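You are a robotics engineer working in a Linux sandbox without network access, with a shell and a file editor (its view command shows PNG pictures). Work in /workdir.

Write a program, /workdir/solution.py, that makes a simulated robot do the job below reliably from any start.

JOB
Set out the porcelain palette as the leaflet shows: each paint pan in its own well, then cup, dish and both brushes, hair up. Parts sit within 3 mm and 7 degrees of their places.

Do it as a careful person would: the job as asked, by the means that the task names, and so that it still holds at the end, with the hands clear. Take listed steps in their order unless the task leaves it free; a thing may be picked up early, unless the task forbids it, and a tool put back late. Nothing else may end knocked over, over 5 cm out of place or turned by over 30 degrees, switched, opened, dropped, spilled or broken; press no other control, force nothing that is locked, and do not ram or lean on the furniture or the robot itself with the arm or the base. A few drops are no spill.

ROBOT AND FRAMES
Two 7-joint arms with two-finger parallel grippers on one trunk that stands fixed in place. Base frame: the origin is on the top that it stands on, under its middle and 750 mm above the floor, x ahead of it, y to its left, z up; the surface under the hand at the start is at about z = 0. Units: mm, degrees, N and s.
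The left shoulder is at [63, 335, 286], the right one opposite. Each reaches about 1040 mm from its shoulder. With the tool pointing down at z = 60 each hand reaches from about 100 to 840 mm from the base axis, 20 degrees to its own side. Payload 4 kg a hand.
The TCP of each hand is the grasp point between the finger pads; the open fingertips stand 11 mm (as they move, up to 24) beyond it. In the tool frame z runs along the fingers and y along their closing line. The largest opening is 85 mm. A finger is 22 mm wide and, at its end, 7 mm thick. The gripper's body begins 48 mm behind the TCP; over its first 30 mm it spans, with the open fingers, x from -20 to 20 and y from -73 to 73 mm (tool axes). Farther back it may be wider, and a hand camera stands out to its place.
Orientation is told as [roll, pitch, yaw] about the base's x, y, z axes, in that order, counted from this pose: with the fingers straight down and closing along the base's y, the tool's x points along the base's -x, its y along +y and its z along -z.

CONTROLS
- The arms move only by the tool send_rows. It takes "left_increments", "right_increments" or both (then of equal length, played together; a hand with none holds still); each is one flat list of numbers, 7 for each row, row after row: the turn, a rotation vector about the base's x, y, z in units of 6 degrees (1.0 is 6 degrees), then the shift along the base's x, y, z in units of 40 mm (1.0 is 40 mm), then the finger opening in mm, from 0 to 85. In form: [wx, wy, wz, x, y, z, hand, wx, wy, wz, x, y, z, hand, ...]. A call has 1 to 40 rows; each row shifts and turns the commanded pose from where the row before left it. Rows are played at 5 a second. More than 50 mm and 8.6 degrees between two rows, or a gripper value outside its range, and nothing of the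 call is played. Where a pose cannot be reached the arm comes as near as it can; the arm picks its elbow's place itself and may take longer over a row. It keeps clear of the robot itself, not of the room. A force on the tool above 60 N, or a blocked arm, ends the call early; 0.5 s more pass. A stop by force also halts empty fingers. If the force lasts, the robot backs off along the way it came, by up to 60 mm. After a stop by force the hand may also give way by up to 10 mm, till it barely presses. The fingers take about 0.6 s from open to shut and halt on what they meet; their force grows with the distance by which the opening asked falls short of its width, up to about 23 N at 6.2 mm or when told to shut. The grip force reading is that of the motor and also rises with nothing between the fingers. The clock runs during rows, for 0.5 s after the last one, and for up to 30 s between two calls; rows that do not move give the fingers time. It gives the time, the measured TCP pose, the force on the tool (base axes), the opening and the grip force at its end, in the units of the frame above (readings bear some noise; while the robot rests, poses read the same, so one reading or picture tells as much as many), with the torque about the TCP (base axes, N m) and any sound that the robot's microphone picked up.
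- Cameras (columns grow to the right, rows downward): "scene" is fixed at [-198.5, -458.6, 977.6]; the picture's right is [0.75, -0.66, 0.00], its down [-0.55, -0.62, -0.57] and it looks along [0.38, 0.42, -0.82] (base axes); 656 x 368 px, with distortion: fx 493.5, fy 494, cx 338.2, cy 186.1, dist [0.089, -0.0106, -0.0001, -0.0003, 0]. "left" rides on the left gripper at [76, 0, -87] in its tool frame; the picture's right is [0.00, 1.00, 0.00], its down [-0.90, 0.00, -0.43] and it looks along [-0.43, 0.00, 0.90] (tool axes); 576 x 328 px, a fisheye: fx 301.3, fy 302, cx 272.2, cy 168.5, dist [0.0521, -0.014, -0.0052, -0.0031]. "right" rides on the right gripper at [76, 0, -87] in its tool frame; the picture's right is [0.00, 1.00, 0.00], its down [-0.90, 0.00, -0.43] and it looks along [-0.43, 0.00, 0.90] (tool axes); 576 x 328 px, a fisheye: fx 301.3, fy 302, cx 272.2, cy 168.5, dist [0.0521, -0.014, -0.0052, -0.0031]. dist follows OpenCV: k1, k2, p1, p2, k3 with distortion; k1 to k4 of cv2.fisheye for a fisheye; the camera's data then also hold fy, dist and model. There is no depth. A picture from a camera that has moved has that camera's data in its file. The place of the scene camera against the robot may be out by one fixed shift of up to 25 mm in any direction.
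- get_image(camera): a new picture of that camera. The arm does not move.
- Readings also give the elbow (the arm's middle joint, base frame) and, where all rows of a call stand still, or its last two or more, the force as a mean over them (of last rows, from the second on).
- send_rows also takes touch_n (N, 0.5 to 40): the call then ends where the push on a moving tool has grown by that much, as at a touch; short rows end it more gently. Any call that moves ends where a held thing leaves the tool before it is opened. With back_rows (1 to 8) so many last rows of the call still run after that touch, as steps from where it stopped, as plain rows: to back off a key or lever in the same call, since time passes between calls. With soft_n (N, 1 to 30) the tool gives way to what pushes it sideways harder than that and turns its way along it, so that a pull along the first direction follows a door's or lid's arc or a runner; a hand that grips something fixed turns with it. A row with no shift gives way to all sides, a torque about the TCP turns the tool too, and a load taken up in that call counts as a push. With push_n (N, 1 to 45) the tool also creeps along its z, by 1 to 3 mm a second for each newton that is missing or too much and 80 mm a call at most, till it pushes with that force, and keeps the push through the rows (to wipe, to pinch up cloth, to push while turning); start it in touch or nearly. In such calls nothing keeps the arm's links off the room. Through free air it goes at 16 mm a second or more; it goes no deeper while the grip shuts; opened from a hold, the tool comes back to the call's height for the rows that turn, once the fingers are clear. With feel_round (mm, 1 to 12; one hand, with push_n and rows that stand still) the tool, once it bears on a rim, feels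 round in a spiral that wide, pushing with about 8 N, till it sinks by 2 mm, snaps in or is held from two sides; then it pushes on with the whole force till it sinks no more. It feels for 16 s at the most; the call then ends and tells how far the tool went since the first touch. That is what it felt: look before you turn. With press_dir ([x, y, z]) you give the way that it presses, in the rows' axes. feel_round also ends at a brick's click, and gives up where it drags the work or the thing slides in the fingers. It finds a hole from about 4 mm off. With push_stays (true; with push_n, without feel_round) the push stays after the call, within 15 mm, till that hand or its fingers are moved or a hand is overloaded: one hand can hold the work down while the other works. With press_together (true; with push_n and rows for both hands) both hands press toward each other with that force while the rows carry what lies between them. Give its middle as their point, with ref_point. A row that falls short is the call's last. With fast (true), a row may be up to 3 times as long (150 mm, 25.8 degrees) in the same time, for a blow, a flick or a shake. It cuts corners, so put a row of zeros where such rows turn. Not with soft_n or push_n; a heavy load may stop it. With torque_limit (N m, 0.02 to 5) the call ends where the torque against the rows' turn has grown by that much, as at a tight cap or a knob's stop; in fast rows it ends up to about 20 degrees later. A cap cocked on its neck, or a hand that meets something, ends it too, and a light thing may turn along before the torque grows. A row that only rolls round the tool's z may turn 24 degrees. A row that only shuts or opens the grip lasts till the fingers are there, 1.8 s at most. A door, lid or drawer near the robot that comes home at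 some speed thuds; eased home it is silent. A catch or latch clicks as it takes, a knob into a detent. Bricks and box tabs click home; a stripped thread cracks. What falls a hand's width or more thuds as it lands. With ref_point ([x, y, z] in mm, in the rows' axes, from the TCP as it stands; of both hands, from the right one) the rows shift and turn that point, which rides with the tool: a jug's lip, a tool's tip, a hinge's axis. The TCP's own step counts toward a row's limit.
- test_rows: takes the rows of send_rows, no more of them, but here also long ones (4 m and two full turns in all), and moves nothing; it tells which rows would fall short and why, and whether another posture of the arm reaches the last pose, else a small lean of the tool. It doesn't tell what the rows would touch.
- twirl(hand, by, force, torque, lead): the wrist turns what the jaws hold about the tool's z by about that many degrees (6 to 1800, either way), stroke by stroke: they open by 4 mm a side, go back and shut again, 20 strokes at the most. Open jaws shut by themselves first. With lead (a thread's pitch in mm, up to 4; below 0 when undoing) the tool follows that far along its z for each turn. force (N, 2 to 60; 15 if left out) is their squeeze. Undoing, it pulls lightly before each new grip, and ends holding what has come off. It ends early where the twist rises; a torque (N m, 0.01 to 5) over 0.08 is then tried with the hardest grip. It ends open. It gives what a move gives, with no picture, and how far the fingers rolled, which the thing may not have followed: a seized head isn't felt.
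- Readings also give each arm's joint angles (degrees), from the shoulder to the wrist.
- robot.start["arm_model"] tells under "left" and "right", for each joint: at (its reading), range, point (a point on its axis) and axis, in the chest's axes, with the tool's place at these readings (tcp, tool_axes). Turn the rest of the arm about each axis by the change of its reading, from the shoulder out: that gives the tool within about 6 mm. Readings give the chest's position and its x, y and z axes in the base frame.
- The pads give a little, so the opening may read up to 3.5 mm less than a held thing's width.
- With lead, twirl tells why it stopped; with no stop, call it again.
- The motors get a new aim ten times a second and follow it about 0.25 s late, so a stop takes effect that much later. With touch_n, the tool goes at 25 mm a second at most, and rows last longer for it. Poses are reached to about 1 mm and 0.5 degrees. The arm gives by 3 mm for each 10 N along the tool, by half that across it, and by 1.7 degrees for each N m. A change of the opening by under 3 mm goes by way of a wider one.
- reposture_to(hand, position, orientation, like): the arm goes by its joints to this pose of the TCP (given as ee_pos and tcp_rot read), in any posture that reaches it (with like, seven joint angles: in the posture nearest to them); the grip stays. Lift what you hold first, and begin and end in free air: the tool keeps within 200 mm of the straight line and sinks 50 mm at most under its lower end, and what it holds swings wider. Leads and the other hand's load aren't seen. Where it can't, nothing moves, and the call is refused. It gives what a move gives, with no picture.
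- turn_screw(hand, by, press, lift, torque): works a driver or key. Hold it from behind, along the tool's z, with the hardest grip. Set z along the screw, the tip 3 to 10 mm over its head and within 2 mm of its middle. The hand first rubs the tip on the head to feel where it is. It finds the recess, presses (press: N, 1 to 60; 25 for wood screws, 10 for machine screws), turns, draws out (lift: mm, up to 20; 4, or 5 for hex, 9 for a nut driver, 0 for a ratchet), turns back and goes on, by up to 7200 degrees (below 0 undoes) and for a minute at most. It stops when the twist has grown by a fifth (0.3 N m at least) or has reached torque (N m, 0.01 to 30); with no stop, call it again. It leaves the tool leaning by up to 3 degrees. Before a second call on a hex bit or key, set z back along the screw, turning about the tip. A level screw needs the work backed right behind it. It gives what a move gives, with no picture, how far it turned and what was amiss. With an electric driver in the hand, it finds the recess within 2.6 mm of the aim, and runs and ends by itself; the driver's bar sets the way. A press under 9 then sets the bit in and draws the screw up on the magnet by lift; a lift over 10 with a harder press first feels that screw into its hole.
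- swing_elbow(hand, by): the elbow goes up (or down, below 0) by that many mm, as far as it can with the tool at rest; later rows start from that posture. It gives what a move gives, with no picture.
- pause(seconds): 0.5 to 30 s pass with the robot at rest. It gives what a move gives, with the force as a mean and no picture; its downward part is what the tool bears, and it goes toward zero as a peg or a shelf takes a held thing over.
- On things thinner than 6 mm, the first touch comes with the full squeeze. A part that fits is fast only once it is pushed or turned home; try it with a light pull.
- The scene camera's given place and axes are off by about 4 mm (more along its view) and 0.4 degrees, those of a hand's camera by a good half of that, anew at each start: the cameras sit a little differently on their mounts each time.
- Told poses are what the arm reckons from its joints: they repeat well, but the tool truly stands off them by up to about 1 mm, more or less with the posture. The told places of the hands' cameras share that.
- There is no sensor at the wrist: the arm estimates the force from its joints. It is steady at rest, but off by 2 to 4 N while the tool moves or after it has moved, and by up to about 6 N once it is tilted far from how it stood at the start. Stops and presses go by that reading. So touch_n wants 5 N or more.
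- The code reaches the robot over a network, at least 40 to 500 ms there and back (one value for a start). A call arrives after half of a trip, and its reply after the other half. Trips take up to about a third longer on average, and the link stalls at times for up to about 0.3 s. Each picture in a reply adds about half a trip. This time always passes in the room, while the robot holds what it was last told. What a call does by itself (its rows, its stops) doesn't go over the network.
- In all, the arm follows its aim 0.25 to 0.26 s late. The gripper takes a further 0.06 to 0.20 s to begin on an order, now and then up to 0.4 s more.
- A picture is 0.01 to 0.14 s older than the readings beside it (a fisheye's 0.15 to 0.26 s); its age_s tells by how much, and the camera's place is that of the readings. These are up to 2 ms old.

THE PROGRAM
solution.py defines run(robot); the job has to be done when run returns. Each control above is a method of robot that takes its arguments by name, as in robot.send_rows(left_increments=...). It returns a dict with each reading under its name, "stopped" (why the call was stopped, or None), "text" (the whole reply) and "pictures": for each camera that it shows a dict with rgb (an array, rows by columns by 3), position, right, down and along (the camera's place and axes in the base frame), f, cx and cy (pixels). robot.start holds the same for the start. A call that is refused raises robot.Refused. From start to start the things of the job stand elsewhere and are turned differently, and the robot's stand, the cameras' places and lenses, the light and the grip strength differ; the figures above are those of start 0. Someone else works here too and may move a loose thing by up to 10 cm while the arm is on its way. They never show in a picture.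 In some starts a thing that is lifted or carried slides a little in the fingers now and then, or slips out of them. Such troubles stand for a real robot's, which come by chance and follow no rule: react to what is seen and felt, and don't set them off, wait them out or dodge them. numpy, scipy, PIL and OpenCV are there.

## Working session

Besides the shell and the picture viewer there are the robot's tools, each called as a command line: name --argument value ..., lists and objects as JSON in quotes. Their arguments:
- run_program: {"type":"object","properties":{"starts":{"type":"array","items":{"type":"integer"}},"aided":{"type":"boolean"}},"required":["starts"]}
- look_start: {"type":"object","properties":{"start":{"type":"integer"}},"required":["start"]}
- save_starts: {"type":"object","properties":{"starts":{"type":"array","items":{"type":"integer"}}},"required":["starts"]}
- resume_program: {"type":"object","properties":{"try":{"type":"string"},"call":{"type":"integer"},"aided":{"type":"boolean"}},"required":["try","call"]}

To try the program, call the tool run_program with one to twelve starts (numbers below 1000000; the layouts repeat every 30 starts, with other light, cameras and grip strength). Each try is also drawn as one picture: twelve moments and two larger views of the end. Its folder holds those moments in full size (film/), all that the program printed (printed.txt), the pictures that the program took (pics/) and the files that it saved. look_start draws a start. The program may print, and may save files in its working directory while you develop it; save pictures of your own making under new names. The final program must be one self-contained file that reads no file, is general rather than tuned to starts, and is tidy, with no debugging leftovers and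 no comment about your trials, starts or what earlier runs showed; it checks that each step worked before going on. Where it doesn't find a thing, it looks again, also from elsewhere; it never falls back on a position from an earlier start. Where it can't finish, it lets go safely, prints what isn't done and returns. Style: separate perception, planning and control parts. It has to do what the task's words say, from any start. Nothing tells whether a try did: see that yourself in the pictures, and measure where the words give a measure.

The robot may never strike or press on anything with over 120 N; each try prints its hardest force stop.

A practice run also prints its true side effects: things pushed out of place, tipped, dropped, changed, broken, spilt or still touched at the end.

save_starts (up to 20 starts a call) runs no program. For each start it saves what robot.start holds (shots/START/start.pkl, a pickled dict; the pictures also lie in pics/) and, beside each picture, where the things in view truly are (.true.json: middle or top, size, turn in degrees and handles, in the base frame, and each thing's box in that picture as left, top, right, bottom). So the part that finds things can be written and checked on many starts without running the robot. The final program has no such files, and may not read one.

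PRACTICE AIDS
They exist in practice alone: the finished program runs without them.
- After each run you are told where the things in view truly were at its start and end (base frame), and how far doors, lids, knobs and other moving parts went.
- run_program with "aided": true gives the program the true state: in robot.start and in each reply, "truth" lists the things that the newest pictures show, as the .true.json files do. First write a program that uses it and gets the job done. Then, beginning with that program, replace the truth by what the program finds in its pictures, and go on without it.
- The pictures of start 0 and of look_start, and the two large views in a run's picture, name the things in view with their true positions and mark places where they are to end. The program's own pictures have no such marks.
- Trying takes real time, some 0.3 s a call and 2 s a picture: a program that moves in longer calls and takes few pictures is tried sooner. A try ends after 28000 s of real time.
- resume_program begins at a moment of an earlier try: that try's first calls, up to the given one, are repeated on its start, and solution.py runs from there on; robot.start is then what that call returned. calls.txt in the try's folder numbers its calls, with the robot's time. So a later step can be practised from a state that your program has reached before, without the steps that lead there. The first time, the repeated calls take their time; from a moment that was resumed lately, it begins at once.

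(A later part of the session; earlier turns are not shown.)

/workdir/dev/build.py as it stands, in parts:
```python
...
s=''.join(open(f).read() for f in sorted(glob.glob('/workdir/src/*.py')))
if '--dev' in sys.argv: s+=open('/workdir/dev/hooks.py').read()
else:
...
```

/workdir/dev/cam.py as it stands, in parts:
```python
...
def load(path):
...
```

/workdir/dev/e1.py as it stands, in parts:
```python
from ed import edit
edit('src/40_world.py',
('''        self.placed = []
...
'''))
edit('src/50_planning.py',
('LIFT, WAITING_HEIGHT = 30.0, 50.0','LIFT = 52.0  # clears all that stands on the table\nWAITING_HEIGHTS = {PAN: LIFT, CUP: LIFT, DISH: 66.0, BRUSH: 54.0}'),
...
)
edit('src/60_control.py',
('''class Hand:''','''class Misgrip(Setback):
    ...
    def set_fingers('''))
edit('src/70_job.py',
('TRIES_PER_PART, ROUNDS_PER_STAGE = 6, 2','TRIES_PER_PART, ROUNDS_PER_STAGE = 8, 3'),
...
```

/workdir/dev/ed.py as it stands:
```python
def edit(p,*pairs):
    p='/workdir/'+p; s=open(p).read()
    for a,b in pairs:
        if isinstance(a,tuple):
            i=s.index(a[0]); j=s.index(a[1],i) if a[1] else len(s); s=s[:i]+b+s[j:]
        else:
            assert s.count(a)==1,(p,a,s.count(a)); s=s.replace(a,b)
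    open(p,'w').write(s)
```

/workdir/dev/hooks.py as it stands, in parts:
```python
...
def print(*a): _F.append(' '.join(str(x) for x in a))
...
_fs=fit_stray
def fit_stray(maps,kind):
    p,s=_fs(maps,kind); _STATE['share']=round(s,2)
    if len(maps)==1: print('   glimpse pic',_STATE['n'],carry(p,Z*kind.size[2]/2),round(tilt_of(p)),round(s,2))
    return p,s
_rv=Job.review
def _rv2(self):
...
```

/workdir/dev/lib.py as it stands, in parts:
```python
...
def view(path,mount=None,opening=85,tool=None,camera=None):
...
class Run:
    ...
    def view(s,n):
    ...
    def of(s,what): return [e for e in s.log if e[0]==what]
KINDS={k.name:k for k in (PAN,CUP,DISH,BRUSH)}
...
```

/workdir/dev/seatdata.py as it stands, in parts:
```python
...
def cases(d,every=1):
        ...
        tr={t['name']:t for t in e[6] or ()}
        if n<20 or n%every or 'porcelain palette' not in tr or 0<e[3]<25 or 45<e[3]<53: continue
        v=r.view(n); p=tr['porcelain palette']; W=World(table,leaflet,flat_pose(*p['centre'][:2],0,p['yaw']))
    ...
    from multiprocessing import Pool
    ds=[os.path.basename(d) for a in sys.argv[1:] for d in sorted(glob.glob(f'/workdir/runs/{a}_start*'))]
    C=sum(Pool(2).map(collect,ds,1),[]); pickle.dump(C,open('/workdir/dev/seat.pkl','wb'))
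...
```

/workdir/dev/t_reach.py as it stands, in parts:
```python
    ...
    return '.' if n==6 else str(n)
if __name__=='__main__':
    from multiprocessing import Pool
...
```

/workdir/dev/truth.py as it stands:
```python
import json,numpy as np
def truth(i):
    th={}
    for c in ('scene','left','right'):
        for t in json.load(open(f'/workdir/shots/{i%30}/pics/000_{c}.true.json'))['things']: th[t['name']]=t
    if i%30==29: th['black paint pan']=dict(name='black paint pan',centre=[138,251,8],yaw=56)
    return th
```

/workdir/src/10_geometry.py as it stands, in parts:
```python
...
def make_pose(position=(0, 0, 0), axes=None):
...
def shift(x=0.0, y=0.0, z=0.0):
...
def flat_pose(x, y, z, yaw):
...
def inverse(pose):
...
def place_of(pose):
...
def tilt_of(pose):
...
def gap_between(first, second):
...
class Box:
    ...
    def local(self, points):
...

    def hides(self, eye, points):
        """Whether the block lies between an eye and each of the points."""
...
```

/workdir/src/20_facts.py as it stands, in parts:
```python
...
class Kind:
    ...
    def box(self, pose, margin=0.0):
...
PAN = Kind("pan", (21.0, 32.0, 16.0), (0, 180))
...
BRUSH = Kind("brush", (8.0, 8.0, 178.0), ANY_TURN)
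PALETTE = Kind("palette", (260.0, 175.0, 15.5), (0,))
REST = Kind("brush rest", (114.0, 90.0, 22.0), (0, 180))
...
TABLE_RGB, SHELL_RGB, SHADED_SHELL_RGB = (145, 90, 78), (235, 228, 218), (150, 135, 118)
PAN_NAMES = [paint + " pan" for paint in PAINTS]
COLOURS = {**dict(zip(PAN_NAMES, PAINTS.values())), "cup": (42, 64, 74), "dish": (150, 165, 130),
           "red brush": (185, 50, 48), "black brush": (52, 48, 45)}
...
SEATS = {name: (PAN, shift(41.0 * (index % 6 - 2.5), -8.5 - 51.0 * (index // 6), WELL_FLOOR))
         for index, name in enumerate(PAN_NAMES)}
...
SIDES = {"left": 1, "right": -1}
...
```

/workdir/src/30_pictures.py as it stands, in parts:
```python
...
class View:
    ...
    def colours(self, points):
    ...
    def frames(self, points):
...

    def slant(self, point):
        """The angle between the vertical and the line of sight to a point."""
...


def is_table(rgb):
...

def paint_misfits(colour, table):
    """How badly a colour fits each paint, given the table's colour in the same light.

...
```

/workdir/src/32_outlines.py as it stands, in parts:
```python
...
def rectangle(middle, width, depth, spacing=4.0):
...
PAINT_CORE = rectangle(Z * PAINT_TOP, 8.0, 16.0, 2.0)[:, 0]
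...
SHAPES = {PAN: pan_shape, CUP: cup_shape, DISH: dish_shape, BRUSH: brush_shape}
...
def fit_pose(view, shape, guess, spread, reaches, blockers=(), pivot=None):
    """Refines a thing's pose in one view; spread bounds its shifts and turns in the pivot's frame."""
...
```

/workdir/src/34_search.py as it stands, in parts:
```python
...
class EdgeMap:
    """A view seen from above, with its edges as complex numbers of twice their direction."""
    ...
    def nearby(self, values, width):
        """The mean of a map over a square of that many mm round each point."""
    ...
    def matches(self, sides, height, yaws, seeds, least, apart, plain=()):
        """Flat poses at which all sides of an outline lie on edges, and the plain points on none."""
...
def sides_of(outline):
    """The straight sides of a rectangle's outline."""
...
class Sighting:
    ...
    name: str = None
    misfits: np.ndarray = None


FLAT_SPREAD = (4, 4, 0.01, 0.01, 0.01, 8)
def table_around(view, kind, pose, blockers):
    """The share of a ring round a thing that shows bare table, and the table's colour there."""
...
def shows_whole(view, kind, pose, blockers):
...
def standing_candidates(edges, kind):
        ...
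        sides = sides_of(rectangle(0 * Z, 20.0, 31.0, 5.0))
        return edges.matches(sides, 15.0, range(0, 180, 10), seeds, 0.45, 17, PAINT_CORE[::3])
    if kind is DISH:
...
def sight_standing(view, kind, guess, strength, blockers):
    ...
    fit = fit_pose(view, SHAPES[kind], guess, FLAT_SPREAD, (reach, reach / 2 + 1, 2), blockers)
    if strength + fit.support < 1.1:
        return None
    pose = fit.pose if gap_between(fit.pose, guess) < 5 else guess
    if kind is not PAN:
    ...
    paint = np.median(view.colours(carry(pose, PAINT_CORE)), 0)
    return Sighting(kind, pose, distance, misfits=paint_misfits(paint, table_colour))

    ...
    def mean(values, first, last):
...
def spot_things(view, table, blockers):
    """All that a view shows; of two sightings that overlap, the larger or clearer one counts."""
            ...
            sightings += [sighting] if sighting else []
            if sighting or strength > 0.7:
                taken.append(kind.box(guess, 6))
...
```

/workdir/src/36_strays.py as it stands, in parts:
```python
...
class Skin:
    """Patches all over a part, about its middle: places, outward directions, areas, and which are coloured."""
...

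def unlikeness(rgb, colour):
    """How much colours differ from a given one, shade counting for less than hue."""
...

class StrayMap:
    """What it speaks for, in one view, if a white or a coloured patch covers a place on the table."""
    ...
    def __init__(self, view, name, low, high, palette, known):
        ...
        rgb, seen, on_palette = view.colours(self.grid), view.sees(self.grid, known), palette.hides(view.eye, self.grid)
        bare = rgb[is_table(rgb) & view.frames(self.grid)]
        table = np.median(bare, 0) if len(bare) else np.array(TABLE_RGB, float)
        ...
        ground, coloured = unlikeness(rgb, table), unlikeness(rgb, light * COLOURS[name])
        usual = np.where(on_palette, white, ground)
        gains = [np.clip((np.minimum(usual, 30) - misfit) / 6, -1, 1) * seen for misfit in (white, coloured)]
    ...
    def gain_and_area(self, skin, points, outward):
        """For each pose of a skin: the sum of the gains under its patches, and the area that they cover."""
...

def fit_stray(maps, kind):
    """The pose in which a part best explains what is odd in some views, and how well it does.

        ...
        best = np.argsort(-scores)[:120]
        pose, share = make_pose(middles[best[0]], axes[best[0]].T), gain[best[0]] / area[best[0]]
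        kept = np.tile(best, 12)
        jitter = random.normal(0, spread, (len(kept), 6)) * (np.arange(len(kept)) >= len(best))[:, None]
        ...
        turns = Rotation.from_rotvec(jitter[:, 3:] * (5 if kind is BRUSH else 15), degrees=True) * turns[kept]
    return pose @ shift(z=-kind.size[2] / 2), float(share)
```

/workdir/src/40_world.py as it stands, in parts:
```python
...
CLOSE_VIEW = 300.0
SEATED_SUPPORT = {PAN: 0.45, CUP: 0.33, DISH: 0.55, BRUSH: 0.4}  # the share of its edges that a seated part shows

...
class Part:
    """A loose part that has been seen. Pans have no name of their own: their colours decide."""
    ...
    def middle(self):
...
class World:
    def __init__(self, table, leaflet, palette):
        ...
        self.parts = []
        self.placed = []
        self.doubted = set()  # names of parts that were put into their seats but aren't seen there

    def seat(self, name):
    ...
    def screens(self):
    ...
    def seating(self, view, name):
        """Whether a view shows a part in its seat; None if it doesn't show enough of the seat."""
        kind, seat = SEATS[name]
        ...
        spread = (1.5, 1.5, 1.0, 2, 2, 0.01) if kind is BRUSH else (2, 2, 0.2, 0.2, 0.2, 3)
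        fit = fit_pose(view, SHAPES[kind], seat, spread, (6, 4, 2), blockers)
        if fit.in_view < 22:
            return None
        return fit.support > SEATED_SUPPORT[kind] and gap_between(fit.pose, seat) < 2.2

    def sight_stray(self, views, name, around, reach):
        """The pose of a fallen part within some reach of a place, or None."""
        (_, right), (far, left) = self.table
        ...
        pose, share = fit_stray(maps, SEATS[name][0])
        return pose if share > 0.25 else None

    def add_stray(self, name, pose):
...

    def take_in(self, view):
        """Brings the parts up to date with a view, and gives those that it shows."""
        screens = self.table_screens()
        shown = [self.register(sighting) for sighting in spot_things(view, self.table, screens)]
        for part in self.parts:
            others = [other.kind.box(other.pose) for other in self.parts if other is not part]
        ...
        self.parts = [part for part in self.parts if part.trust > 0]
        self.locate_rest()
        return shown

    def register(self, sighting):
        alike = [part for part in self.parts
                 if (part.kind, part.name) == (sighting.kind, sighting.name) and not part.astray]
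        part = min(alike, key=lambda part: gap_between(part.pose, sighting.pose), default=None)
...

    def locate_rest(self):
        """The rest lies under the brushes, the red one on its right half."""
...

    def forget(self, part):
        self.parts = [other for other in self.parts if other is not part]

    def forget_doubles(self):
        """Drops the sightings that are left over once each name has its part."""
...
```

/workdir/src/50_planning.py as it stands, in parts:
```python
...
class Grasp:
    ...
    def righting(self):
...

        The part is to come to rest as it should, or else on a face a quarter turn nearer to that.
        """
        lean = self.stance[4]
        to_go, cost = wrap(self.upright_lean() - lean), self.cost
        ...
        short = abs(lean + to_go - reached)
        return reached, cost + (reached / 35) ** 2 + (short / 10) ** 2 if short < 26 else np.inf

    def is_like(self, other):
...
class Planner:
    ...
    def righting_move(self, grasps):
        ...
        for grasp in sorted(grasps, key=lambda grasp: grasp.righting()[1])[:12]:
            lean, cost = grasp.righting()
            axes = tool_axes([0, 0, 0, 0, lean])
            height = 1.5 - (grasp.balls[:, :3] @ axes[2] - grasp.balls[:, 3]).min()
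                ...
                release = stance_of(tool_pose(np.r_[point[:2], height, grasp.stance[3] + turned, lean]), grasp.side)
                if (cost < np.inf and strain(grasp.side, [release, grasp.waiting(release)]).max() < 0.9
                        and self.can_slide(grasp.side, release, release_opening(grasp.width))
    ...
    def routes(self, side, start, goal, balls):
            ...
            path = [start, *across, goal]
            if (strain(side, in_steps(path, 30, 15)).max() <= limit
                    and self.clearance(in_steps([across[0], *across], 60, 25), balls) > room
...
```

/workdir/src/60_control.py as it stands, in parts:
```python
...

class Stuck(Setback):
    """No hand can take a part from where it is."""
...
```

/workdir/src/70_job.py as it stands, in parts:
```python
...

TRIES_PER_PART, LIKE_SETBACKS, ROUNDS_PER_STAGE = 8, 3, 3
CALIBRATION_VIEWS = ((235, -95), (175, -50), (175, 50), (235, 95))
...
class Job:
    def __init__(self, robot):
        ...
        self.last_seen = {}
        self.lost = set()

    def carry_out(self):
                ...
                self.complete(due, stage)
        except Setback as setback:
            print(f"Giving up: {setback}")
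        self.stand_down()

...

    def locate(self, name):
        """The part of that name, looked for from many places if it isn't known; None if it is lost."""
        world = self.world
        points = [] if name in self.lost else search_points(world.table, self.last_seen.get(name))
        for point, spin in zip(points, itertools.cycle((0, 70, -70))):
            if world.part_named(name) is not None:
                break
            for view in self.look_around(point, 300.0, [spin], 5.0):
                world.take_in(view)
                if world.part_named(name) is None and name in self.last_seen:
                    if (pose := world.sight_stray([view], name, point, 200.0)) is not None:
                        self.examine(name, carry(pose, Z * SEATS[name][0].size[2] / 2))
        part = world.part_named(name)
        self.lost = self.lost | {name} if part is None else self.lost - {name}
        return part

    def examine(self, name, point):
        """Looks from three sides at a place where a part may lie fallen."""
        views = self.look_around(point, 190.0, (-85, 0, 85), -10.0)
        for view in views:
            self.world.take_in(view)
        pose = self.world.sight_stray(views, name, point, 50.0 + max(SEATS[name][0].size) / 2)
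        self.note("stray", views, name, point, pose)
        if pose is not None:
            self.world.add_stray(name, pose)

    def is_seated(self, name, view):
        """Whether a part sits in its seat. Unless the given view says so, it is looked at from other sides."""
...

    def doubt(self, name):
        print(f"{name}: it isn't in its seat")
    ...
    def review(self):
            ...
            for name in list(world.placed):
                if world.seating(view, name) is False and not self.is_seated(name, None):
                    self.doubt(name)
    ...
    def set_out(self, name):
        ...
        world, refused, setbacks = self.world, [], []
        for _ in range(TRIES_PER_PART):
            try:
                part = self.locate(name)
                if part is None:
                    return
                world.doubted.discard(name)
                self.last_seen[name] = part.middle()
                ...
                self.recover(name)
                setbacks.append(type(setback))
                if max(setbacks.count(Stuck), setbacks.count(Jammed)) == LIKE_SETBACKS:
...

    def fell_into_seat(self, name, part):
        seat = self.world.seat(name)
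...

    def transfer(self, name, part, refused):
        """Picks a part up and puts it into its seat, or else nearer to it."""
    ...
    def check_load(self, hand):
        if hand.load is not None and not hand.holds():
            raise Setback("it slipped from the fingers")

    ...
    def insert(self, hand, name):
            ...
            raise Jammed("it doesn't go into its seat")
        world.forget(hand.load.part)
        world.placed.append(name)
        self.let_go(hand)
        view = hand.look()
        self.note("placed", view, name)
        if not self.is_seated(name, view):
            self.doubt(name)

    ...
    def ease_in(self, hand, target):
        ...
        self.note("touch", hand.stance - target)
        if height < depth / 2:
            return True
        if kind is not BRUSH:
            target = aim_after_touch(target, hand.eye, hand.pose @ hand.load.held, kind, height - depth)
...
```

View /workdir/view/a.png

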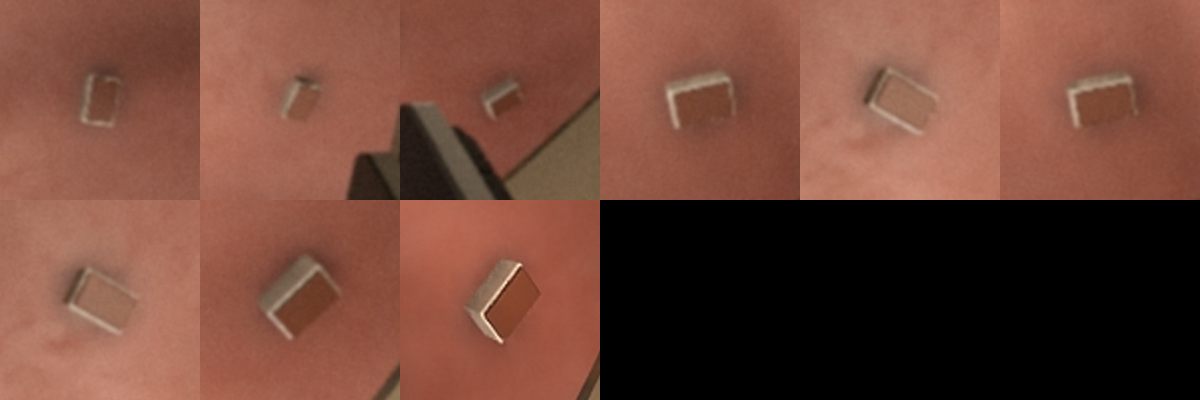

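```bash
cd /workdir && cat > dev/t_weak.py <<'E'
from lib import *
import os
def one(d):
    r=Run(d); out=[]
    if not r.room: return out
    W=World(*r.room); known={}
    for n in list(r.looks)[:20]: known={**{t['name']:t for t in r.looks[n][6] or ()},**known}
    p=known['porcelain palette']; W.palette=flat_pose(*p['centre'][:2],0,p['yaw']); B=W.table_screens()
    for n in range(1,19):
        v=r.view(n); E=EdgeMap(v,W.table)
        bare = E.nearby(is_table(E.rgb), 90) > 0.3
        seeds = bare & (E.nearby(E.strength, 5) < 500) & (E.nearby(np.abs(E.field), 36) > 0.2)
        for s,g in E.matches(sides_of(rectangle(0 * Z, 20.0, 31.0, 5.0)), 15.0, range(0, 180, 10), seeds, 0.25, 17, PAINT_CORE[::3]):
            b,_=table_around(v,PAN,g,B)
            if b<0.5 or not shows_whole(v,PAN,g,B): continue
            dist=gap_between(v.pose,g); reach=900/dist+1; f=fit_pose(v,pan_shape,g,FLAT_SPREAD,(reach,reach/2+1,2),B)
            t=min(known.values(),key=lambda t:np.linalg.norm(np.subtract(t['centre'][:2],g[:2,3]))-(60 if 'brush' in t['name'] else 0)); gap=np.linalg.norm(np.subtract(t['centre'][:2],g[:2,3]))
            lab=t['name'] if gap<10 and 'pan' in t['name'] else 'near' if gap<(120 if 'brush' in t['name'] else 50) else 'ghost'
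            ring=carry(f.pose,np.r_[rectangle(Z*14,20,31,2.5)[:,0],rectangle(Z*8,21,32,2.5)[:,0]]); 
            out.append((d,n,lab,s,f.support,dist,g[:2,3],1-is_table(v.colours(ring)).mean()))
    return out
if __name__=='__main__':
    from multiprocessing import Pool
    ds=[os.path.basename(d) for a in sys.argv[1:] for d in sorted(glob.glob(f'/workdir/runs/{a}_start*'))]
    R=sum(Pool(2).map(one,ds,1),[]); pickle.dump(R,open('/tmp/weak.pkl','wb'))
    bins=[0,.5,.6,.7,.8,.9,1,1.1,1.2,1.4,3]; print(len(ds),'runs',bins)
    for lab in ('brown','pan','near','ghost'):
        print(lab,np.histogram([e[3]+e[4] for e in R if lab in e[2]],bins)[0],np.histogram([e[3] for e in R if lab in e[2]],[.25,.3,.35,.4,.45,.5,.6,1])[0],np.histogram([e[7] for e in R if lab in e[2]],[0,.05,.1,.2,.3,.5,1.1])[0])
    for d in ds: print(d[-7:],sorted([round(e[3]+e[4],2) for e in R if e[0]==d and 'brown' in e[2]])[::-1][:4],end='; ')
E
time python3 dev/t_weak.py 012 014
```

```text
24 runs [0, 0.5, 0.6, 0.7, 0.8, 0.9, 1, 1.1, 1.2, 1.4, 3]
brown [ 0  0  0  7  9  8 15 19 60 82] [  2   5   8  13  23  44 105] [32 19 40 41 55 13]
pan [   0    0    1    7   12   14   53  131  665 1123] [   4    5   11   14   30  117 1825] [ 146   57  125  102  238 1338]
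near [ 94 297 364 293 165  99  52  23   4   1] [653 312 199 107  60  52   9] [168  80 241 323 303 277]
ghost [12  3  0  1  0  0  0  0  0  0] [15  1  0  0  0  0  0] [9 0 1 4 2 0]
_start0 [1.82, 1.74, 1.73, 1.63]; start11 [1.63, 1.55, 1.47, 1.46]; start12 [1.7, 1.61, 1.53, 1.44]; start13 [1.47, 1.42, 1.39, 1.28]; start15 [1.86, 1.79, 1.76, 1.74]; start18 [1.87, 1.72, 1.69, 1.58]; _start2 [1.43, 1.2, 1.09]; start23 [1.49, 1.48, 1.45, 1.41]; start28 [1.55, 1.52, 1.49, 1.31]; _start5 [1.6, 1.57, 1.55, 1.46]; _start6 [1.59, 1.56, 1.47, 1.42]; _start8 [1.61, 1.5, 1.49, 1.39]; start60 [1.85, 1.75, 1.75, 1.7]; start61 [1.59, 1.48, 1.46, 1.37]; start62 [1.37, 1.07, 1.02, 0.98]; start63 [1.72, 1.54, 1.47, 1.3]; start64 [1.77, 1.67, 1.62, 1.46]; start65 [1.67, 1.61, 1.48, 1.47]; start66 [1.57, 1.32, 1.22, 1.18]; start67 [1.56, 1.43, 1.42, 1.32]; start68 [1.39, 1.29, 1.23, 1.14]; start69 [1.54, 1.1, 1.09, 1.08]; start70 [1.67, 1.61, 1.51, 1.42]; start71 [1.32, 1.31, 1.28, 1.21]; 
real	1m10.390s
user	2m13.074s
sys	0m4.427s
```

```bash
cd /workdir && sed -i 's/1-is_table(v.colours(ring)).mean()))/b))/' dev/t_weak.py && python3 dev/t_weak.py 012 014 >/dev/null; python3 - <<'E'
import pickle,numpy as np
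R=pickle.load(open('/tmp/weak.pkl','rb')); bins=[0,.6,.7,.8,.9,1,1.1,1.2,3]
for b in (0.8,0.9,0.97):
    print(b)
    for lab in ('brown','pan','near','ghost'): print('  ',lab,np.histogram([e[3]+e[4] for e in R if lab in e[2] and e[7]>=b and e[3]>0.3],bins)[0])
E
```

```text
0.8
   brown [  0   0   6   8   8  15  19 142]
   pan [   0    0    6   10   14   53  131 1788]
   near [ 61  82 114  71  42  20  13   0]
   ghost [1 0 0 0 0 0 0 0]
0.9
   brown [  0   0   6   8   8  15  19 142]
   pan [   0    0    6   10   14   53  130 1783]
   near [33 40 53 37 29 15 13  0]
   ghost [1 0 0 0 0 0 0 0]
0.97
   brown [  0   0   6   8   8  15  19 142]
   pan [   0    0    6   10   14   53  130 1764]
   near [26 35 46 33 26 15 13  0]
   ghost [1 0 0 0 0 0 0 0]
```

```bash
cd /workdir && python3 - <<'E'
import sys; sys.path.insert(0,'dev')
from ed import edit
edit('src/34_search.py',
("    misfits: np.ndarray = None\n","    misfits: np.ndarray = None\n    faint: bool = False\n"),
("seeds, 0.45, 17, PAINT_CORE[::3])","seeds, 0.3, 17, PAINT_CORE[::3])"),
("""    if strength + fit.support < 1.1:
        return None
""","""    faint = strength < 0.45 or strength + fit.support < 1.1
    if faint and (kind is not PAN or strength + fit.support < 0.75):
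        return None
"""),
("misfits=paint_misfits(paint, table_colour))","misfits=paint_misfits(paint, table_colour), faint=faint)"),
("            if sighting or strength > 0.7:","            if (sighting and not sighting.faint) or strength > 0.7:"))
edit('src/40_world.py',
("        self.placed = []\n","        self.hints = []  # places at which something faintly like a pan has shown\n        self.placed = []\n"),
("""        screens = self.table_screens()
        shown = [self.register(sighting) for sighting in spot_things(view, self.table, screens)]
""","""        screens, shown = self.table_screens(), []
        for sighting in spot_things(view, self.table, screens):
            if not sighting.faint or any(part.kind is PAN and gap_between(part.pose, sighting.pose) < 5
                                         and part not in shown for part in self.parts):
                shown.append(self.register(sighting))
            else:
                self.hints.append(place_of(sighting.pose))
"""),
("    def locate_rest(self):",'''    def open_hints(self):
        """The hinted places that no known thing accounts for."""
        known = [part.kind.box(part.pose, 20) for part in self.parts]
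        known += [] if self.rest is None else [REST.box(self.rest, 10)]
        return [hint for hint in self.hints if not any(box.contains(hint) for box in known)]

    def drop_hints(self, point):
        self.hints = [hint for hint in self.hints if np.linalg.norm((hint - point)[:2]) > 30]

    def locate_rest(self):'''),
("""    def forget(self, part):
        self.parts = [other for other in self.parts if other is not part]
""","""    def forget(self, part):
        self.parts = [other for other in self.parts if other is not part]
"""),
("""        fit = fit_pose(view, SHAPES[kind], seat, spread, (6, 4, 2), blockers)
        if fit.in_view < 22:""","""        reach = np.clip(750 / gap_between(view.pose, seat), 2.5, 6)
        fit = fit_pose(view, SHAPES[kind], seat, spread, (reach, reach / 2 + 1, 2), blockers)
        if fit.in_view < 22:"""))
edit('src/10_geometry.py',
("    def hides(self, eye, points):",'''    def contains(self, point):
        return (np.abs(self.local(point)) < self.half + self.padding).all()

    def hides(self, eye, points):'''))
E
python3 dev/seatdata.py 012 013 014; python3 dev/t_seat.py
```

```text
Counter({('pan', 'in'): 6512, ('pan', 'empty'): 920, ('cup', 'in'): 223, ('dish', 'empty'): 184, ('dish', 'in'): 133, ('pan', 'bad'): 109, ('brush', 'empty'): 101, ('cup', 'empty'): 89, ('brush', 'in'): 50, ('cup', 'bad'): 7})
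('brush', 'empty') {False: 84, None: 17}
('brush', 'in') {True: 49, None: 1}
('cup', 'bad') {True: 4, False: 3}
('cup', 'empty') {False: 71, None: 16, True: 2}
('cup', 'in') {True: 218, False: 3, None: 2}
('dish', 'empty') {None: 29, False: 145, True: 10}
('dish', 'in') {True: 130, None: 1, False: 2}
('pan', 'bad') {True: 20, False: 76, None: 13}
('pan', 'empty') {False: 586, True: 78, None: 256}
('pan', 'in') {True: 1788, None: 140, False: 4}
Counter({('black pan', 'empty'): 19, ('dish', 'empty'): 10, ('purple pan', 'empty'): 10, ('teal pan', 'empty'): 9, ('red pan', 'bad'): 9, ('grey pan', 'empty'): 9, ('ochre pan', 'empty'): 8, ('brown pan', 'bad'): 8, ('orange pan', 'empty'): 7, ('brown pan', 'empty'): 5, ('green pan', 'empty'): 5, ('cup', 'bad'): 4, ('cup', 'in'): 3, ('pink pan', 'empty'): 3, ('ochre pan', 'in'): 2, ('cup', 'empty'): 2, ('dish', 'in'): 2, ('orange pan', 'in'): 1, ('yellow pan', 'empty'): 1, ('blue pan', 'bad'): 1, ('pink pan', 'bad'): 1, ('green pan', 'bad'): 1, ('yellow pan', 'in'): 1, ('blue pan', 'empty'): 1, ('red pan', 'empty'): 1})
```

View /workdir/view/a.png

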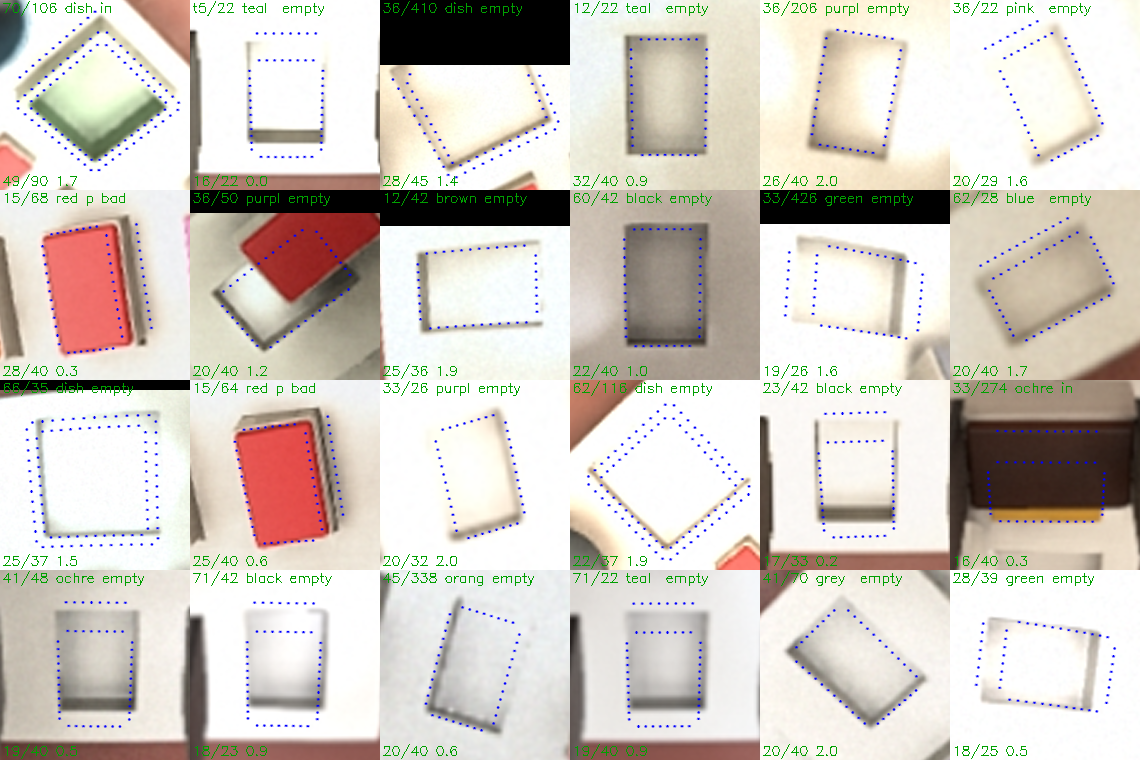

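```bash
cd /workdir && python3 - <<'E'
import pickle,numpy as np
C,F=pickle.load(open('/tmp/f.pkl','rb'))
for a,b in ((2.5,3),(2,5),(3,2),(5,2),(1.5,1),(99,4),(99,10)):
    plain=(F[:,7]<a)&(F[:,6]>F[:,7]+b)
    print(a,b,[(k,s,int((plain&m).sum()),int(m.sum())) for k in ('pan','dish','cup') for s in ('in','bad','empty') if (m:=np.array([k in c[4] and c[5]==s for c in C])&(F[:,1]>=22)).any()])
plain=(F[:,7]<2.5)&(F[:,6]>F[:,7]+3)
print([(c[0],c[1],c[4],f[6:8].round(1)) for c,f,p in zip(C,F,plain) if p and c[5]=='in' and 'pan' in c[4] and f[1]>=22])
E
```

```text
2.5 3 [('pan', 'in', 7, 1013), ('pan', 'bad', 69, 101), ('pan', 'empty', 390, 452), ('dish', 'in', 2, 41), ('dish', 'empty', 35, 108), ('cup', 'in', 18, 116), ('cup', 'bad', 1, 7), ('cup', 'empty', 35, 49)]
2 5 [('pan', 'in', 5, 1013), ('pan', 'bad', 69, 101), ('pan', 'empty', 390, 452), ('dish', 'in', 0, 41), ('dish', 'empty', 0, 108), ('cup', 'in', 11, 116), ('cup', 'bad', 1, 7), ('cup', 'empty', 34, 49)]
3 2 [('pan', 'in', 12, 1013), ('pan', 'bad', 70, 101), ('pan', 'empty', 390, 452), ('dish', 'in', 5, 41), ('dish', 'empty', 74, 108), ('cup', 'in', 30, 116), ('cup', 'bad', 1, 7), ('cup', 'empty', 36, 49)]
5 2 [('pan', 'in', 24, 1013), ('pan', 'bad', 71, 101), ('pan', 'empty', 390, 452), ('dish', 'in', 5, 41), ('dish', 'empty', 74, 108), ('cup', 'in', 62, 116), ('cup', 'bad', 1, 7), ('cup', 'empty', 38, 49)]
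1.5 1 [('pan', 'in', 6, 1013), ('pan', 'bad', 69, 101), ('pan', 'empty', 393, 452), ('dish', 'in', 17, 41), ('dish', 'empty', 92, 108), ('cup', 'in', 8, 116), ('cup', 'bad', 1, 7), ('cup', 'empty', 33, 49)]
99 4 [('pan', 'in', 36, 1013), ('pan', 'bad', 73, 101), ('pan', 'empty', 392, 452), ('dish', 'in', 0, 41), ('dish', 'empty', 6, 108), ('cup', 'in', 62, 116), ('cup', 'bad', 2, 7), ('cup', 'empty', 49, 49)]
99 10 [('pan', 'in', 23, 1013), ('pan', 'bad', 72, 101), ('pan', 'empty', 343, 452), ('dish', 'in', 0, 41), ('dish', 'empty', 0, 108), ('cup', 'in', 16, 116), ('cup', 'bad', 2, 7), ('cup', 'empty', 49, 49)]
[('012_start12', 62, 'yellow pan', array([14.9,  0.4])), ('012_start6', 40, 'pink pan', array([5.5, 1.9])), ('012_start8', 54, 'yellow pan', array([13.3,  0.6])), ('013_start33', 94, 'yellow pan', array([22.1,  1.3])), ('013_start33', 152, 'yellow pan', array([31.4,  1.3])), ('013_start36', 542, 'yellow pan', array([20.8,  2.2])), ('013_start45', 300, 'yellow pan', array([28.5,  0.5]))]
```

```bash
cd /workdir && cat >> dev/lib.py <<'E'
def world_at(r,e):
    W=World(*r.room); W.palette=e[5]; W.placed=list(e[6]); W.parts=[Part(KINDS[k],p,n,100,t,m,a) for k,p,n,m,t,a in e[7]]; W.rest=e[8]; return W
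E
cat > dev/t_x.py <<'E'
from lib import *
now={s:parking_stance(s) for s in SIDES}
for d,first in (('013_start33',166),('013_start36',69),('013_start41',170),('013_start33',457),('013_start33',477)):
    r=Run(d); e=[e for e in r.of('stray') if e[1] and e[1][0]==first][0]; W=world_at(r,e); W.add_stray(e[2],e[4]); p=W.part_named(e[2]); P=Planner(W,p)
    G=P.grasps(p,now,True); print(d,e[2],p.middle(),p.pose[:3,2],'pal',carry(inverse(W.palette),p.middle()),len(G))
    for g in G[:8]: print('   ',g.side,g.stance.round(),g.width,round(g.upright_lean()),np.round(g.righting(),1))
    t=time.time(); m=P.next_move(W.seat(e[2]),now,[]); print('  ->',m and (m.grasp.stance,m.release),round(time.time()-t,1))
E
python3 dev/t_x.py; cat runs/014_*/log.txt | grep "^   touch" | sed 's/[][]/ /g' | awk '{printf "%d\n", $4*2+($4<0?-0.5:0.5)}' | sort -n | uniq -c | awk '{printf "%s:%s ",$2/2,$1}'
```

```text
013_start33 ochre pan [408.08 -15.06  11.63] [ 0.9   0.42 -0.08] pal [152.45  47.63  11.63] 15
    left [408. -15.  37.  25.   0.] 32.0 94 [50. inf]
    right [408. -15.  37.  25.   0.] 32.0 94 [50. inf]
    left [405. -16.  40.  25.  15.] 32.0 109 [50. inf]
    right [405. -16.  40.  25.  15.] 32.0 109 [50. inf]
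    left [ 408.  -15.   37. -155.    0.] 32.0 -94 [-30.  inf]
    left [ 405.  -16.   40. -155.  -15.] 32.0 -109 [-30.  inf]
    right [404. -17.  40.  25.  25.] 32.0 119 [50. inf]
    left [404. -17.  40.  25.  25.] 32.0 119 [50. inf]
  -> None 0.6
013_start36 purple pan [ 92.6  421.13  18.27] [-0.46 -0.89 -0.01] pal [-304.44 -143.87   18.27] 3
    left [ 96. 427.  39.  63. -32.] 21.0 -122 [-30.  inf]
    left [ 96. 427.  44.  63. -32.] 21.0 -122 [-30.  inf]
    left [ 96. 427.  47.  63. -32.] 21.0 -122 [-30.  inf]
  -> None 0.2
013_start41 black brush [  10.39 -134.33    4.  ] [ 0.48 -0.88  0.  ] pal [289.56 202.5    4.  ] 0
  -> None 0.1
013_start33 black brush [428.17  61.03  22.25] [-0.84 -0.52  0.16] pal [76.1  64.77 22.25] 0
  -> None 0.1
013_start33 black brush [456.85  78.21  17.43] [ 0.84  0.51 -0.18] pal [57.99 92.87 17.43] 0
  -> None 0.1
-1:3 -0.5:40 0:88 0.5:26 1:2 1.5:3 3.5:1 4:1 4.5:5 5:12 5.5:8 6:2 29:1 
```

```bash
cd /workdir && python3 - <<'E'
import sys; sys.path.insert(0,'dev')
from ed import edit
edit('src/30_pictures.py',
("def paint_misfits(colour, table):",'''def light_on(table):
    """The factors by which the light that gives the table that colour tints other things."""
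    cast = np.asarray(table, float) / TABLE_RGB
    return np.sqrt(cast * cast[0])


def unlikeness(rgb, colour):
    """How much colours differ from a given one, shade counting for less than hue."""
    ratio = np.log(rgb + 12) - np.log(np.minimum(colour, 255) + 12)
    shade = ratio.mean(-1, keepdims=True)
    return (((ratio - shade) / 0.1) ** 2).sum(-1) + (shade[..., 0] / 0.35) ** 2


def unlikeness_to_white(rgb, table):
    return np.min([unlikeness(rgb, light_on(table) * shade) for shade in (SHELL_RGB, SHADED_SHELL_RGB)], 0)


def is_unpainted(rgb, name, table):
    """Whether a colour is that of bare porcelain rather than of a pan's paint."""
    white = unlikeness_to_white(rgb, table)
    return white < 2.5 and unlikeness(rgb, light_on(table) * COLOURS[name]) > white + 3


def paint_misfits(colour, table):'''),
("    def slant(self, point):",'''    def table_colour(self, points=None):
        """The table's colour in this view, near some points or anywhere."""
        colours = self.rgb[::4, ::4] if points is None else self.colours(points)[self.frames(points)]
        bare = colours[is_table(colours)]
        return np.median(bare, 0) if len(bare) else np.array(TABLE_RGB, float)

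    def slant(self, point):'''))
edit('src/36_strays.py',
(("def unlikeness(rgb, colour):","class StrayMap"),""),
(("        bare = rgb[is_table(rgb)","        usual = np.where"),"""        table = view.table_colour(self.grid)
        white, ground = unlikeness_to_white(rgb, table), unlikeness(rgb, table)
        coloured = unlikeness(rgb, light_on(table) * COLOURS[name])
"""),
("def fit_stray(maps, kind):",'''def share_explained(maps, kind, pose):
    """How well a part at a pose explains what is odd in some views, from -1 to 1."""
    skin = Skin(kind)
    points, outward = carry(pose @ shift(z=kind.size[2] / 2), skin.points), skin.outward @ pose[:3, :3].T
    gain, area = np.sum([each.gain_and_area(skin, points, outward) for each in maps], 0)
    return gain / area


def fit_stray(maps, kind):'''),
("odd in some views, and how well it does.","odd in some views."),
("        pose, share = make_pose(middles[best[0]], axes[best[0]].T), gain[best[0]] / area[best[0]]\n","        pose = make_pose(middles[best[0]], axes[best[0]].T)\n"),
("    return pose @ shift(z=-kind.size[2] / 2), float(share)","    return pose @ shift(z=-kind.size[2] / 2)"))
edit('src/40_world.py',
("CUP: 0.33","CUP: 0.38"),
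("""        return fit.support > SEATED_SUPPORT[kind] and gap_between(fit.pose, seat) < 2.2
""","""        if fit.support <= SEATED_SUPPORT[kind] or gap_between(fit.pose, seat) > 2.2:
            return False
        if kind is PAN and is_unpainted(np.median(view.colours(carry(seat, PAINT_CORE)), 0), name, view.table_colour()):
            return None
        return True
"""),
("None if it doesn't show enough of the seat.","None if it doesn't show that clearly."),
(('        """The pose of a fallen part within',"    def take_in("),'''        """The pose of a fallen part within some reach of a place; None if none shows, or it stands there as it should."""
        (_, right), (far, left) = self.table
        low, high = np.maximum(around[:2] - reach, (-60, right + 20)), np.minimum(around[:2] + reach, (far, left - 20))
        if not views or (high - low).min() < 30:
            return None
        kind, sought = SEATS[name][0], self.part_named(name)
        known = [*self.screens(), *self.placed_boxes(1.5)]
        known += [part.kind.box(part.pose, 3) for part in self.parts if part is not sought]
        known += [REST.box(self.rest, 3)] if self.rest is not None and kind is not BRUSH else []
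        maps = [StrayMap(view, name, low, high, PALETTE.box(self.palette), known) for view in views]
        pose = fit_stray(maps, kind)
        least = 0.25
        if sought is not None and not sought.astray:
            near = gap_between(sought.pose, pose) < max(kind.size) + 10
            least = max(least, share_explained(maps, kind, sought.pose) + 0.3) if near else np.inf
        return pose if share_explained(maps, kind, pose) > least else None

    def add_stray(self, name, pose):
        kind = SEATS[name][0]
        self.forget(self.part_named(name))
        self.parts.append(Part(kind, pose, None if kind is PAN else name, 0.0, 3, 2.0 * (np.array(PAN_NAMES) != name), True))

'''),
("""        self.locate_rest()
        return shown
""","""        self.locate_rest()
        known = [part.kind.box(part.pose, 12) for part in self.parts]
        known += [] if self.rest is None else [REST.box(self.rest, 10)]
        self.hints = [hint for hint in self.hints if not any(box.contains(hint) for box in known)]
        return shown
"""),
(("    def open_hints(self):","    def locate_rest(self):"),""),
("places at which something faintly like a pan has shown","places at which something unknown, faintly like a pan, has shown"))
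edit('src/50_planning.py',
("""        The part is to come to rest as it should, or else on a face a quarter turn nearer to that.
""","""        The part is to come to rest as it should, or else on a face a quarter turn nearer to that.
        If neither can be had, it is carried as it lies to where there is more room.
"""),
("""        return reached, cost + (reached / 35) ** 2 + (short / 10) ** 2 if short < 26 else np.inf
""","""        return (reached, cost + (reached / 35) ** 2 + (short / 10) ** 2) if short < 26 else (lean, self.cost + 50)
"""),
("            lean, cost = grasp.righting()\n","            lean, _ = grasp.righting()\n"),
("if (cost < np.inf and strain(","if (strain("))
edit('src/70_job.py',
("        self.lost = set()\n","        self.vain_searches = dict.fromkeys(SEATS, 0)\n"),
(("    def locate(self, name):","    def examine("),'''    def locate(self, name):
        """The part of that name, searched for if it isn't known; None if it is lost."""
        if self.world.part_named(name) is None and self.vain_searches[name] < SEARCHES:
            self.search(name, self.vain_searches[name])
            self.vain_searches[name] += self.world.part_named(name) is None
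        return self.world.part_named(name)

    def search(self, name, attempt):
        """Looks from many places until a part is found, and closely at whatever might be it."""
        world, kind, followed = self.world, SEATS[name][0], []
        spins = itertools.cycle(np.roll((0, 70, -70), attempt))
        for point, spin in zip(search_points(world.table, self.last_seen.get(name)), spins):
            for view in self.look_around(point, 300.0 - 50 * attempt, [spin], 5.0):
                world.take_in(view)
                if world.part_named(name) is None and name in self.last_seen:
                    if (pose := world.sight_stray([view], name, point, 200.0)) is not None:
                        self.examine(name, carry(pose, Z * kind.size[2] / 2))
            for hint in list(world.hints) if kind is PAN else ():
                if world.part_named(name) is None and all(np.linalg.norm(hint - other) > 30 for other in followed):
                    followed.append(hint)
                    self.examine(name, hint)
            if world.part_named(name) is not None:
                return

'''),
("TRIES_PER_PART, LIKE_SETBACKS, ROUNDS_PER_STAGE = 8, 3, 3","TRIES_PER_PART, LIKE_SETBACKS, SEARCHES, ROUNDS_PER_STAGE = 8, 3, 2, 3"),
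(("    def is_seated(self, name, view):","    def doubt("),'''    def votes_for_seated(self, name):
        """Looks at a part's seat from three sides; gives by how many the views that show it seated prevail."""
        kind = SEATS[name][0]
        middle, lean = carry(self.world.seat(name), Z * kind.size[2] / 2), -25.0 if kind is BRUSH else 0.0
        verdicts = [self.world.seating(view, name) for view in self.look_around(middle, 190.0, (-70, 0, 70), lean)]
        return verdicts.count(True) - verdicts.count(False)

'''),
("is False and not self.is_seated(name, None):","is False and self.votes_for_seated(name) < 0:"),
("""        if not self.is_seated(name, view):
            self.doubt(name)""","""        if not world.seating(view, name) and self.votes_for_seated(name) < 0:
            self.doubt(name)"""),
(("                part = self.locate(name)\n                if part is None:\n                    return\n                world.doubted","            except Setback as setback:\n                print(f\"{name}: {setback}\")\n                self.recover"),'''                if self.fell_into_seat(name) or (part := self.locate(name)) is None:
                    return
                if Slipped in setbacks[-1:] and not part.astray:
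                    self.examine(name, part.middle())
                    part = world.part_named(name) or part
                world.doubted.discard(name)
                self.last_seen[name] = part.middle()
                if not (part.astray and self.fell_into_seat(name)):
                    self.transfer(name, part, refused)
'''),
("""        for _ in range(TRIES_PER_PART):
            try:
""","""        for _ in range(TRIES_PER_PART):
            setbacks.append(None)
            try:
"""),
("if Slipped in setbacks[-1:] and","if Slipped in setbacks[-2:] and"),
("setbacks.append(type(setback))","setbacks[-1] = type(setback)"),
(("    def fell_into_seat(","    def transfer("),'''    def fell_into_seat(self, name):
        """Checks whether a part that was last seen at its seat sits in it; if so, it counts as placed."""
        world, part = self.world, self.world.part_named(name)
        seat = world.seat(name)
        if part is None:
            likely = name in self.last_seen and np.linalg.norm((self.last_seen[name] - place_of(seat))[:2]) < 35
        else:
            likely = part.astray and gap_between(part.pose, seat) < 5 and tilt_of(part.pose) < 12
        if likely and self.votes_for_seated(name) >= 2:
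            world.mark_placed(name, part)
        return name in world.placed

'''),
("""        world.forget(hand.load.part)
        world.placed.append(name)
""","""        world.mark_placed(name, hand.load.part)
"""),
('raise Setback("it slipped from the fingers")','raise Slipped("it slipped from the fingers")'),
("""        if height < depth / 2:
            return True
""","""        if height < depth / 2:
            return height > -3.5
"""))
edit('src/40_world.py',
("    def forget_doubles(self):",'''    def mark_placed(self, name, part):
        self.parts = [other for other in self.parts if other is not part and other.name != name]
        self.placed.append(name)
        self.doubted.discard(name)

    def forget_doubles(self):'''))
edit('src/60_control.py',
('''class Stuck(Setback):''','''class Slipped(Setback):
    """A part has left the fingers."""


class Stuck(Setback):'''))
edit('dev/hooks.py',
("""    p,s=_fs(maps,kind); _STATE['share']=round(s,2)""","""    p=_fs(maps,kind); s=float(share_explained(maps,kind,p)); _STATE['share']=round(s,2)"""),
("    return p,s\n","    return p\n"))
E
sed -n '/def set_out/,/def fell_into/p' src/70_job.py; grep -A12 "^purple pan [0-9]" runs/014_start69/log.txt | cut -c1-190; grep -h -B8 "red brush: it doesn't" runs/013_start{41,33}/log.txt | cut -c1-190
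```

```text
    def set_out(self, name):
        """Brings one part into its seat, starting anew after each setback."""
        world, refused, setbacks = self.world, [], []
        for _ in range(TRIES_PER_PART):
            setbacks.append(None)
            try:
                if self.fell_into_seat(name) or (part := self.locate(name)) is None:
                    return
                if Slipped in setbacks[-2:] and not part.astray:
                    self.examine(name, part.middle())
                    part = world.part_named(name) or part
                world.doubted.discard(name)
                self.last_seen[name] = part.middle()
                if not (part.astray and self.fell_into_seat(name)):
                    self.transfer(name, part, refused)
            except Setback as setback:
                print(f"{name}: {setback}")
                self.recover(name)
                setbacks[-1] = type(setback)
                if max(setbacks.count(Stuck), setbacks.count(Jammed)) == LIKE_SETBACKS:
                    return
                if isinstance(setback, (Misgrip, Stuck)):
                    self.examine(name, self.last_seen[name])
                    world.forget_doubles()
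            if name in world.placed:
                return

    def fell_into_seat(self, name):
purple pan 251.2
   pick left [186.16 461.35  32.75  67.94 -20.  ] 54.0 pic 35 j3 62.6
   gripped pic 36 w 32.0 d [-0.11  0.06  0.  ] [-0.02 -0.    0.03] 37 37 true-est [ 0.37  0.27 -0.1 ] tilt 0
   over seat pic 37 w 32.0 d [0.07 0.   0.14] [-0.01 -0.04  0.01] 37 37 true-est [ 0.36 -0.21 -0.03] tilt 0
   pal 267 307 267 307 [ 0.48 -0.34  0.27 -0.07  0.01 -0.25]
   touch [0.4  0.59 3.4  0.26 0.07]
   again [-0.   -1.83  5.3  -0.17  0.27]
   felt [-0.   -2.43  4.   -0.04 -0.03] None
purple pan: it doesn't go into its seat
   pick left [186.91 462.61  27.8   67.37 -30.  ] 54.0 pic 38 j3 54.8
   gripped pic 39 w 32.0 d [ 0.23 -0.06 -0.3 ] [ 0. -0. -0.] 35 37 true-est [ 0.15 -0.1   0.08] tilt 0
   pick right [241.69 240.85  31.5   89.39   0.  ] 43.0 pic 40 j3 -26.9
   gripped pic 41 w 20.8 d [-0.52  0.02 -0.01] [-0.    0.    0.01] 26 26 true-est [-0.34 -0.52  0.  ] tilt 0
red brush: it slipped from the fingers
   lost pic 155 [ 321.5  -192.    114.2   -16.82    5.  ] {'name': 'red mop brush', 'centre': [376.0, -313.0, 19.0], 'size': [11.0, 11.0, 178.0], 'yaw': 72.0, 'tilt': 97, 'foot_top_z': [0.0,
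   pick right [ 349.41 -306.73   36.78  -14.    -30.  ] 30.0 pic 157 j3 34.2
   gripped pic 158 w 7.9 d [ 0.  0. -0.] [-0. -0. -0.] 0 9 true-est [ 8.6  -0.41 -3.71] tilt 97
   over seat pic 159 w 7.9 d [ 0.   -0.11 -0.  ] [-0.  0. -0.] 0 10 true-est [ 7.36  0.39 -3.17] tilt 9
   pal 218 226 216 226 [-1.5  -1.63  0.89 -0.01  0.08  0.09]
   touch [ 0.61  0.73 21.22 -0.03 -0.3 ]
   felt [-4.99  4.63 -8.98 -0.17 -0.5 ] stopped in row 2 (right hand): it sank and bears again, or is held fro
red brush: it doesn't go into its seat
--
red brush: it slipped from the fingers
   lost pic 436 [306.4 -89.7 122.9 -25.3  14.9] {'name': 'red mop brush', 'centre': [295.0, -183.0, 5.0], 'size': [11.0, 11.0, 178.0], 'yaw': -107.0, 'tilt': 89, 'foot_top_z': [-4.0, 14.0]}
   pick right [ 281.07 -176.3    26.88  -15.21  -38.  ] 30.0 pic 438 j3 2.2
   gripped pic 439 w 8.4 d [-1.3   0.02  1.03] [-0.  0.  0.] 3 10 true-est [ 0.4   0.86 -2.85] tilt 90
   over seat pic 440 w 8.4 d [-0.17 -0.   -0.03] [-0.  0.  0.] 3 10 true-est [ 0.7   0.52 -1.57] tilt 1
   pal 75 88 75 88 [-0.25  0.62  0.04  0.01 -0.01 -0.04]
   touch [ 0.34  1.1  28.49 -0.14 -0.19]
   felt [-0.06  1.   23.49  1.2   0.31] None
red brush: it doesn't go into its seat
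```

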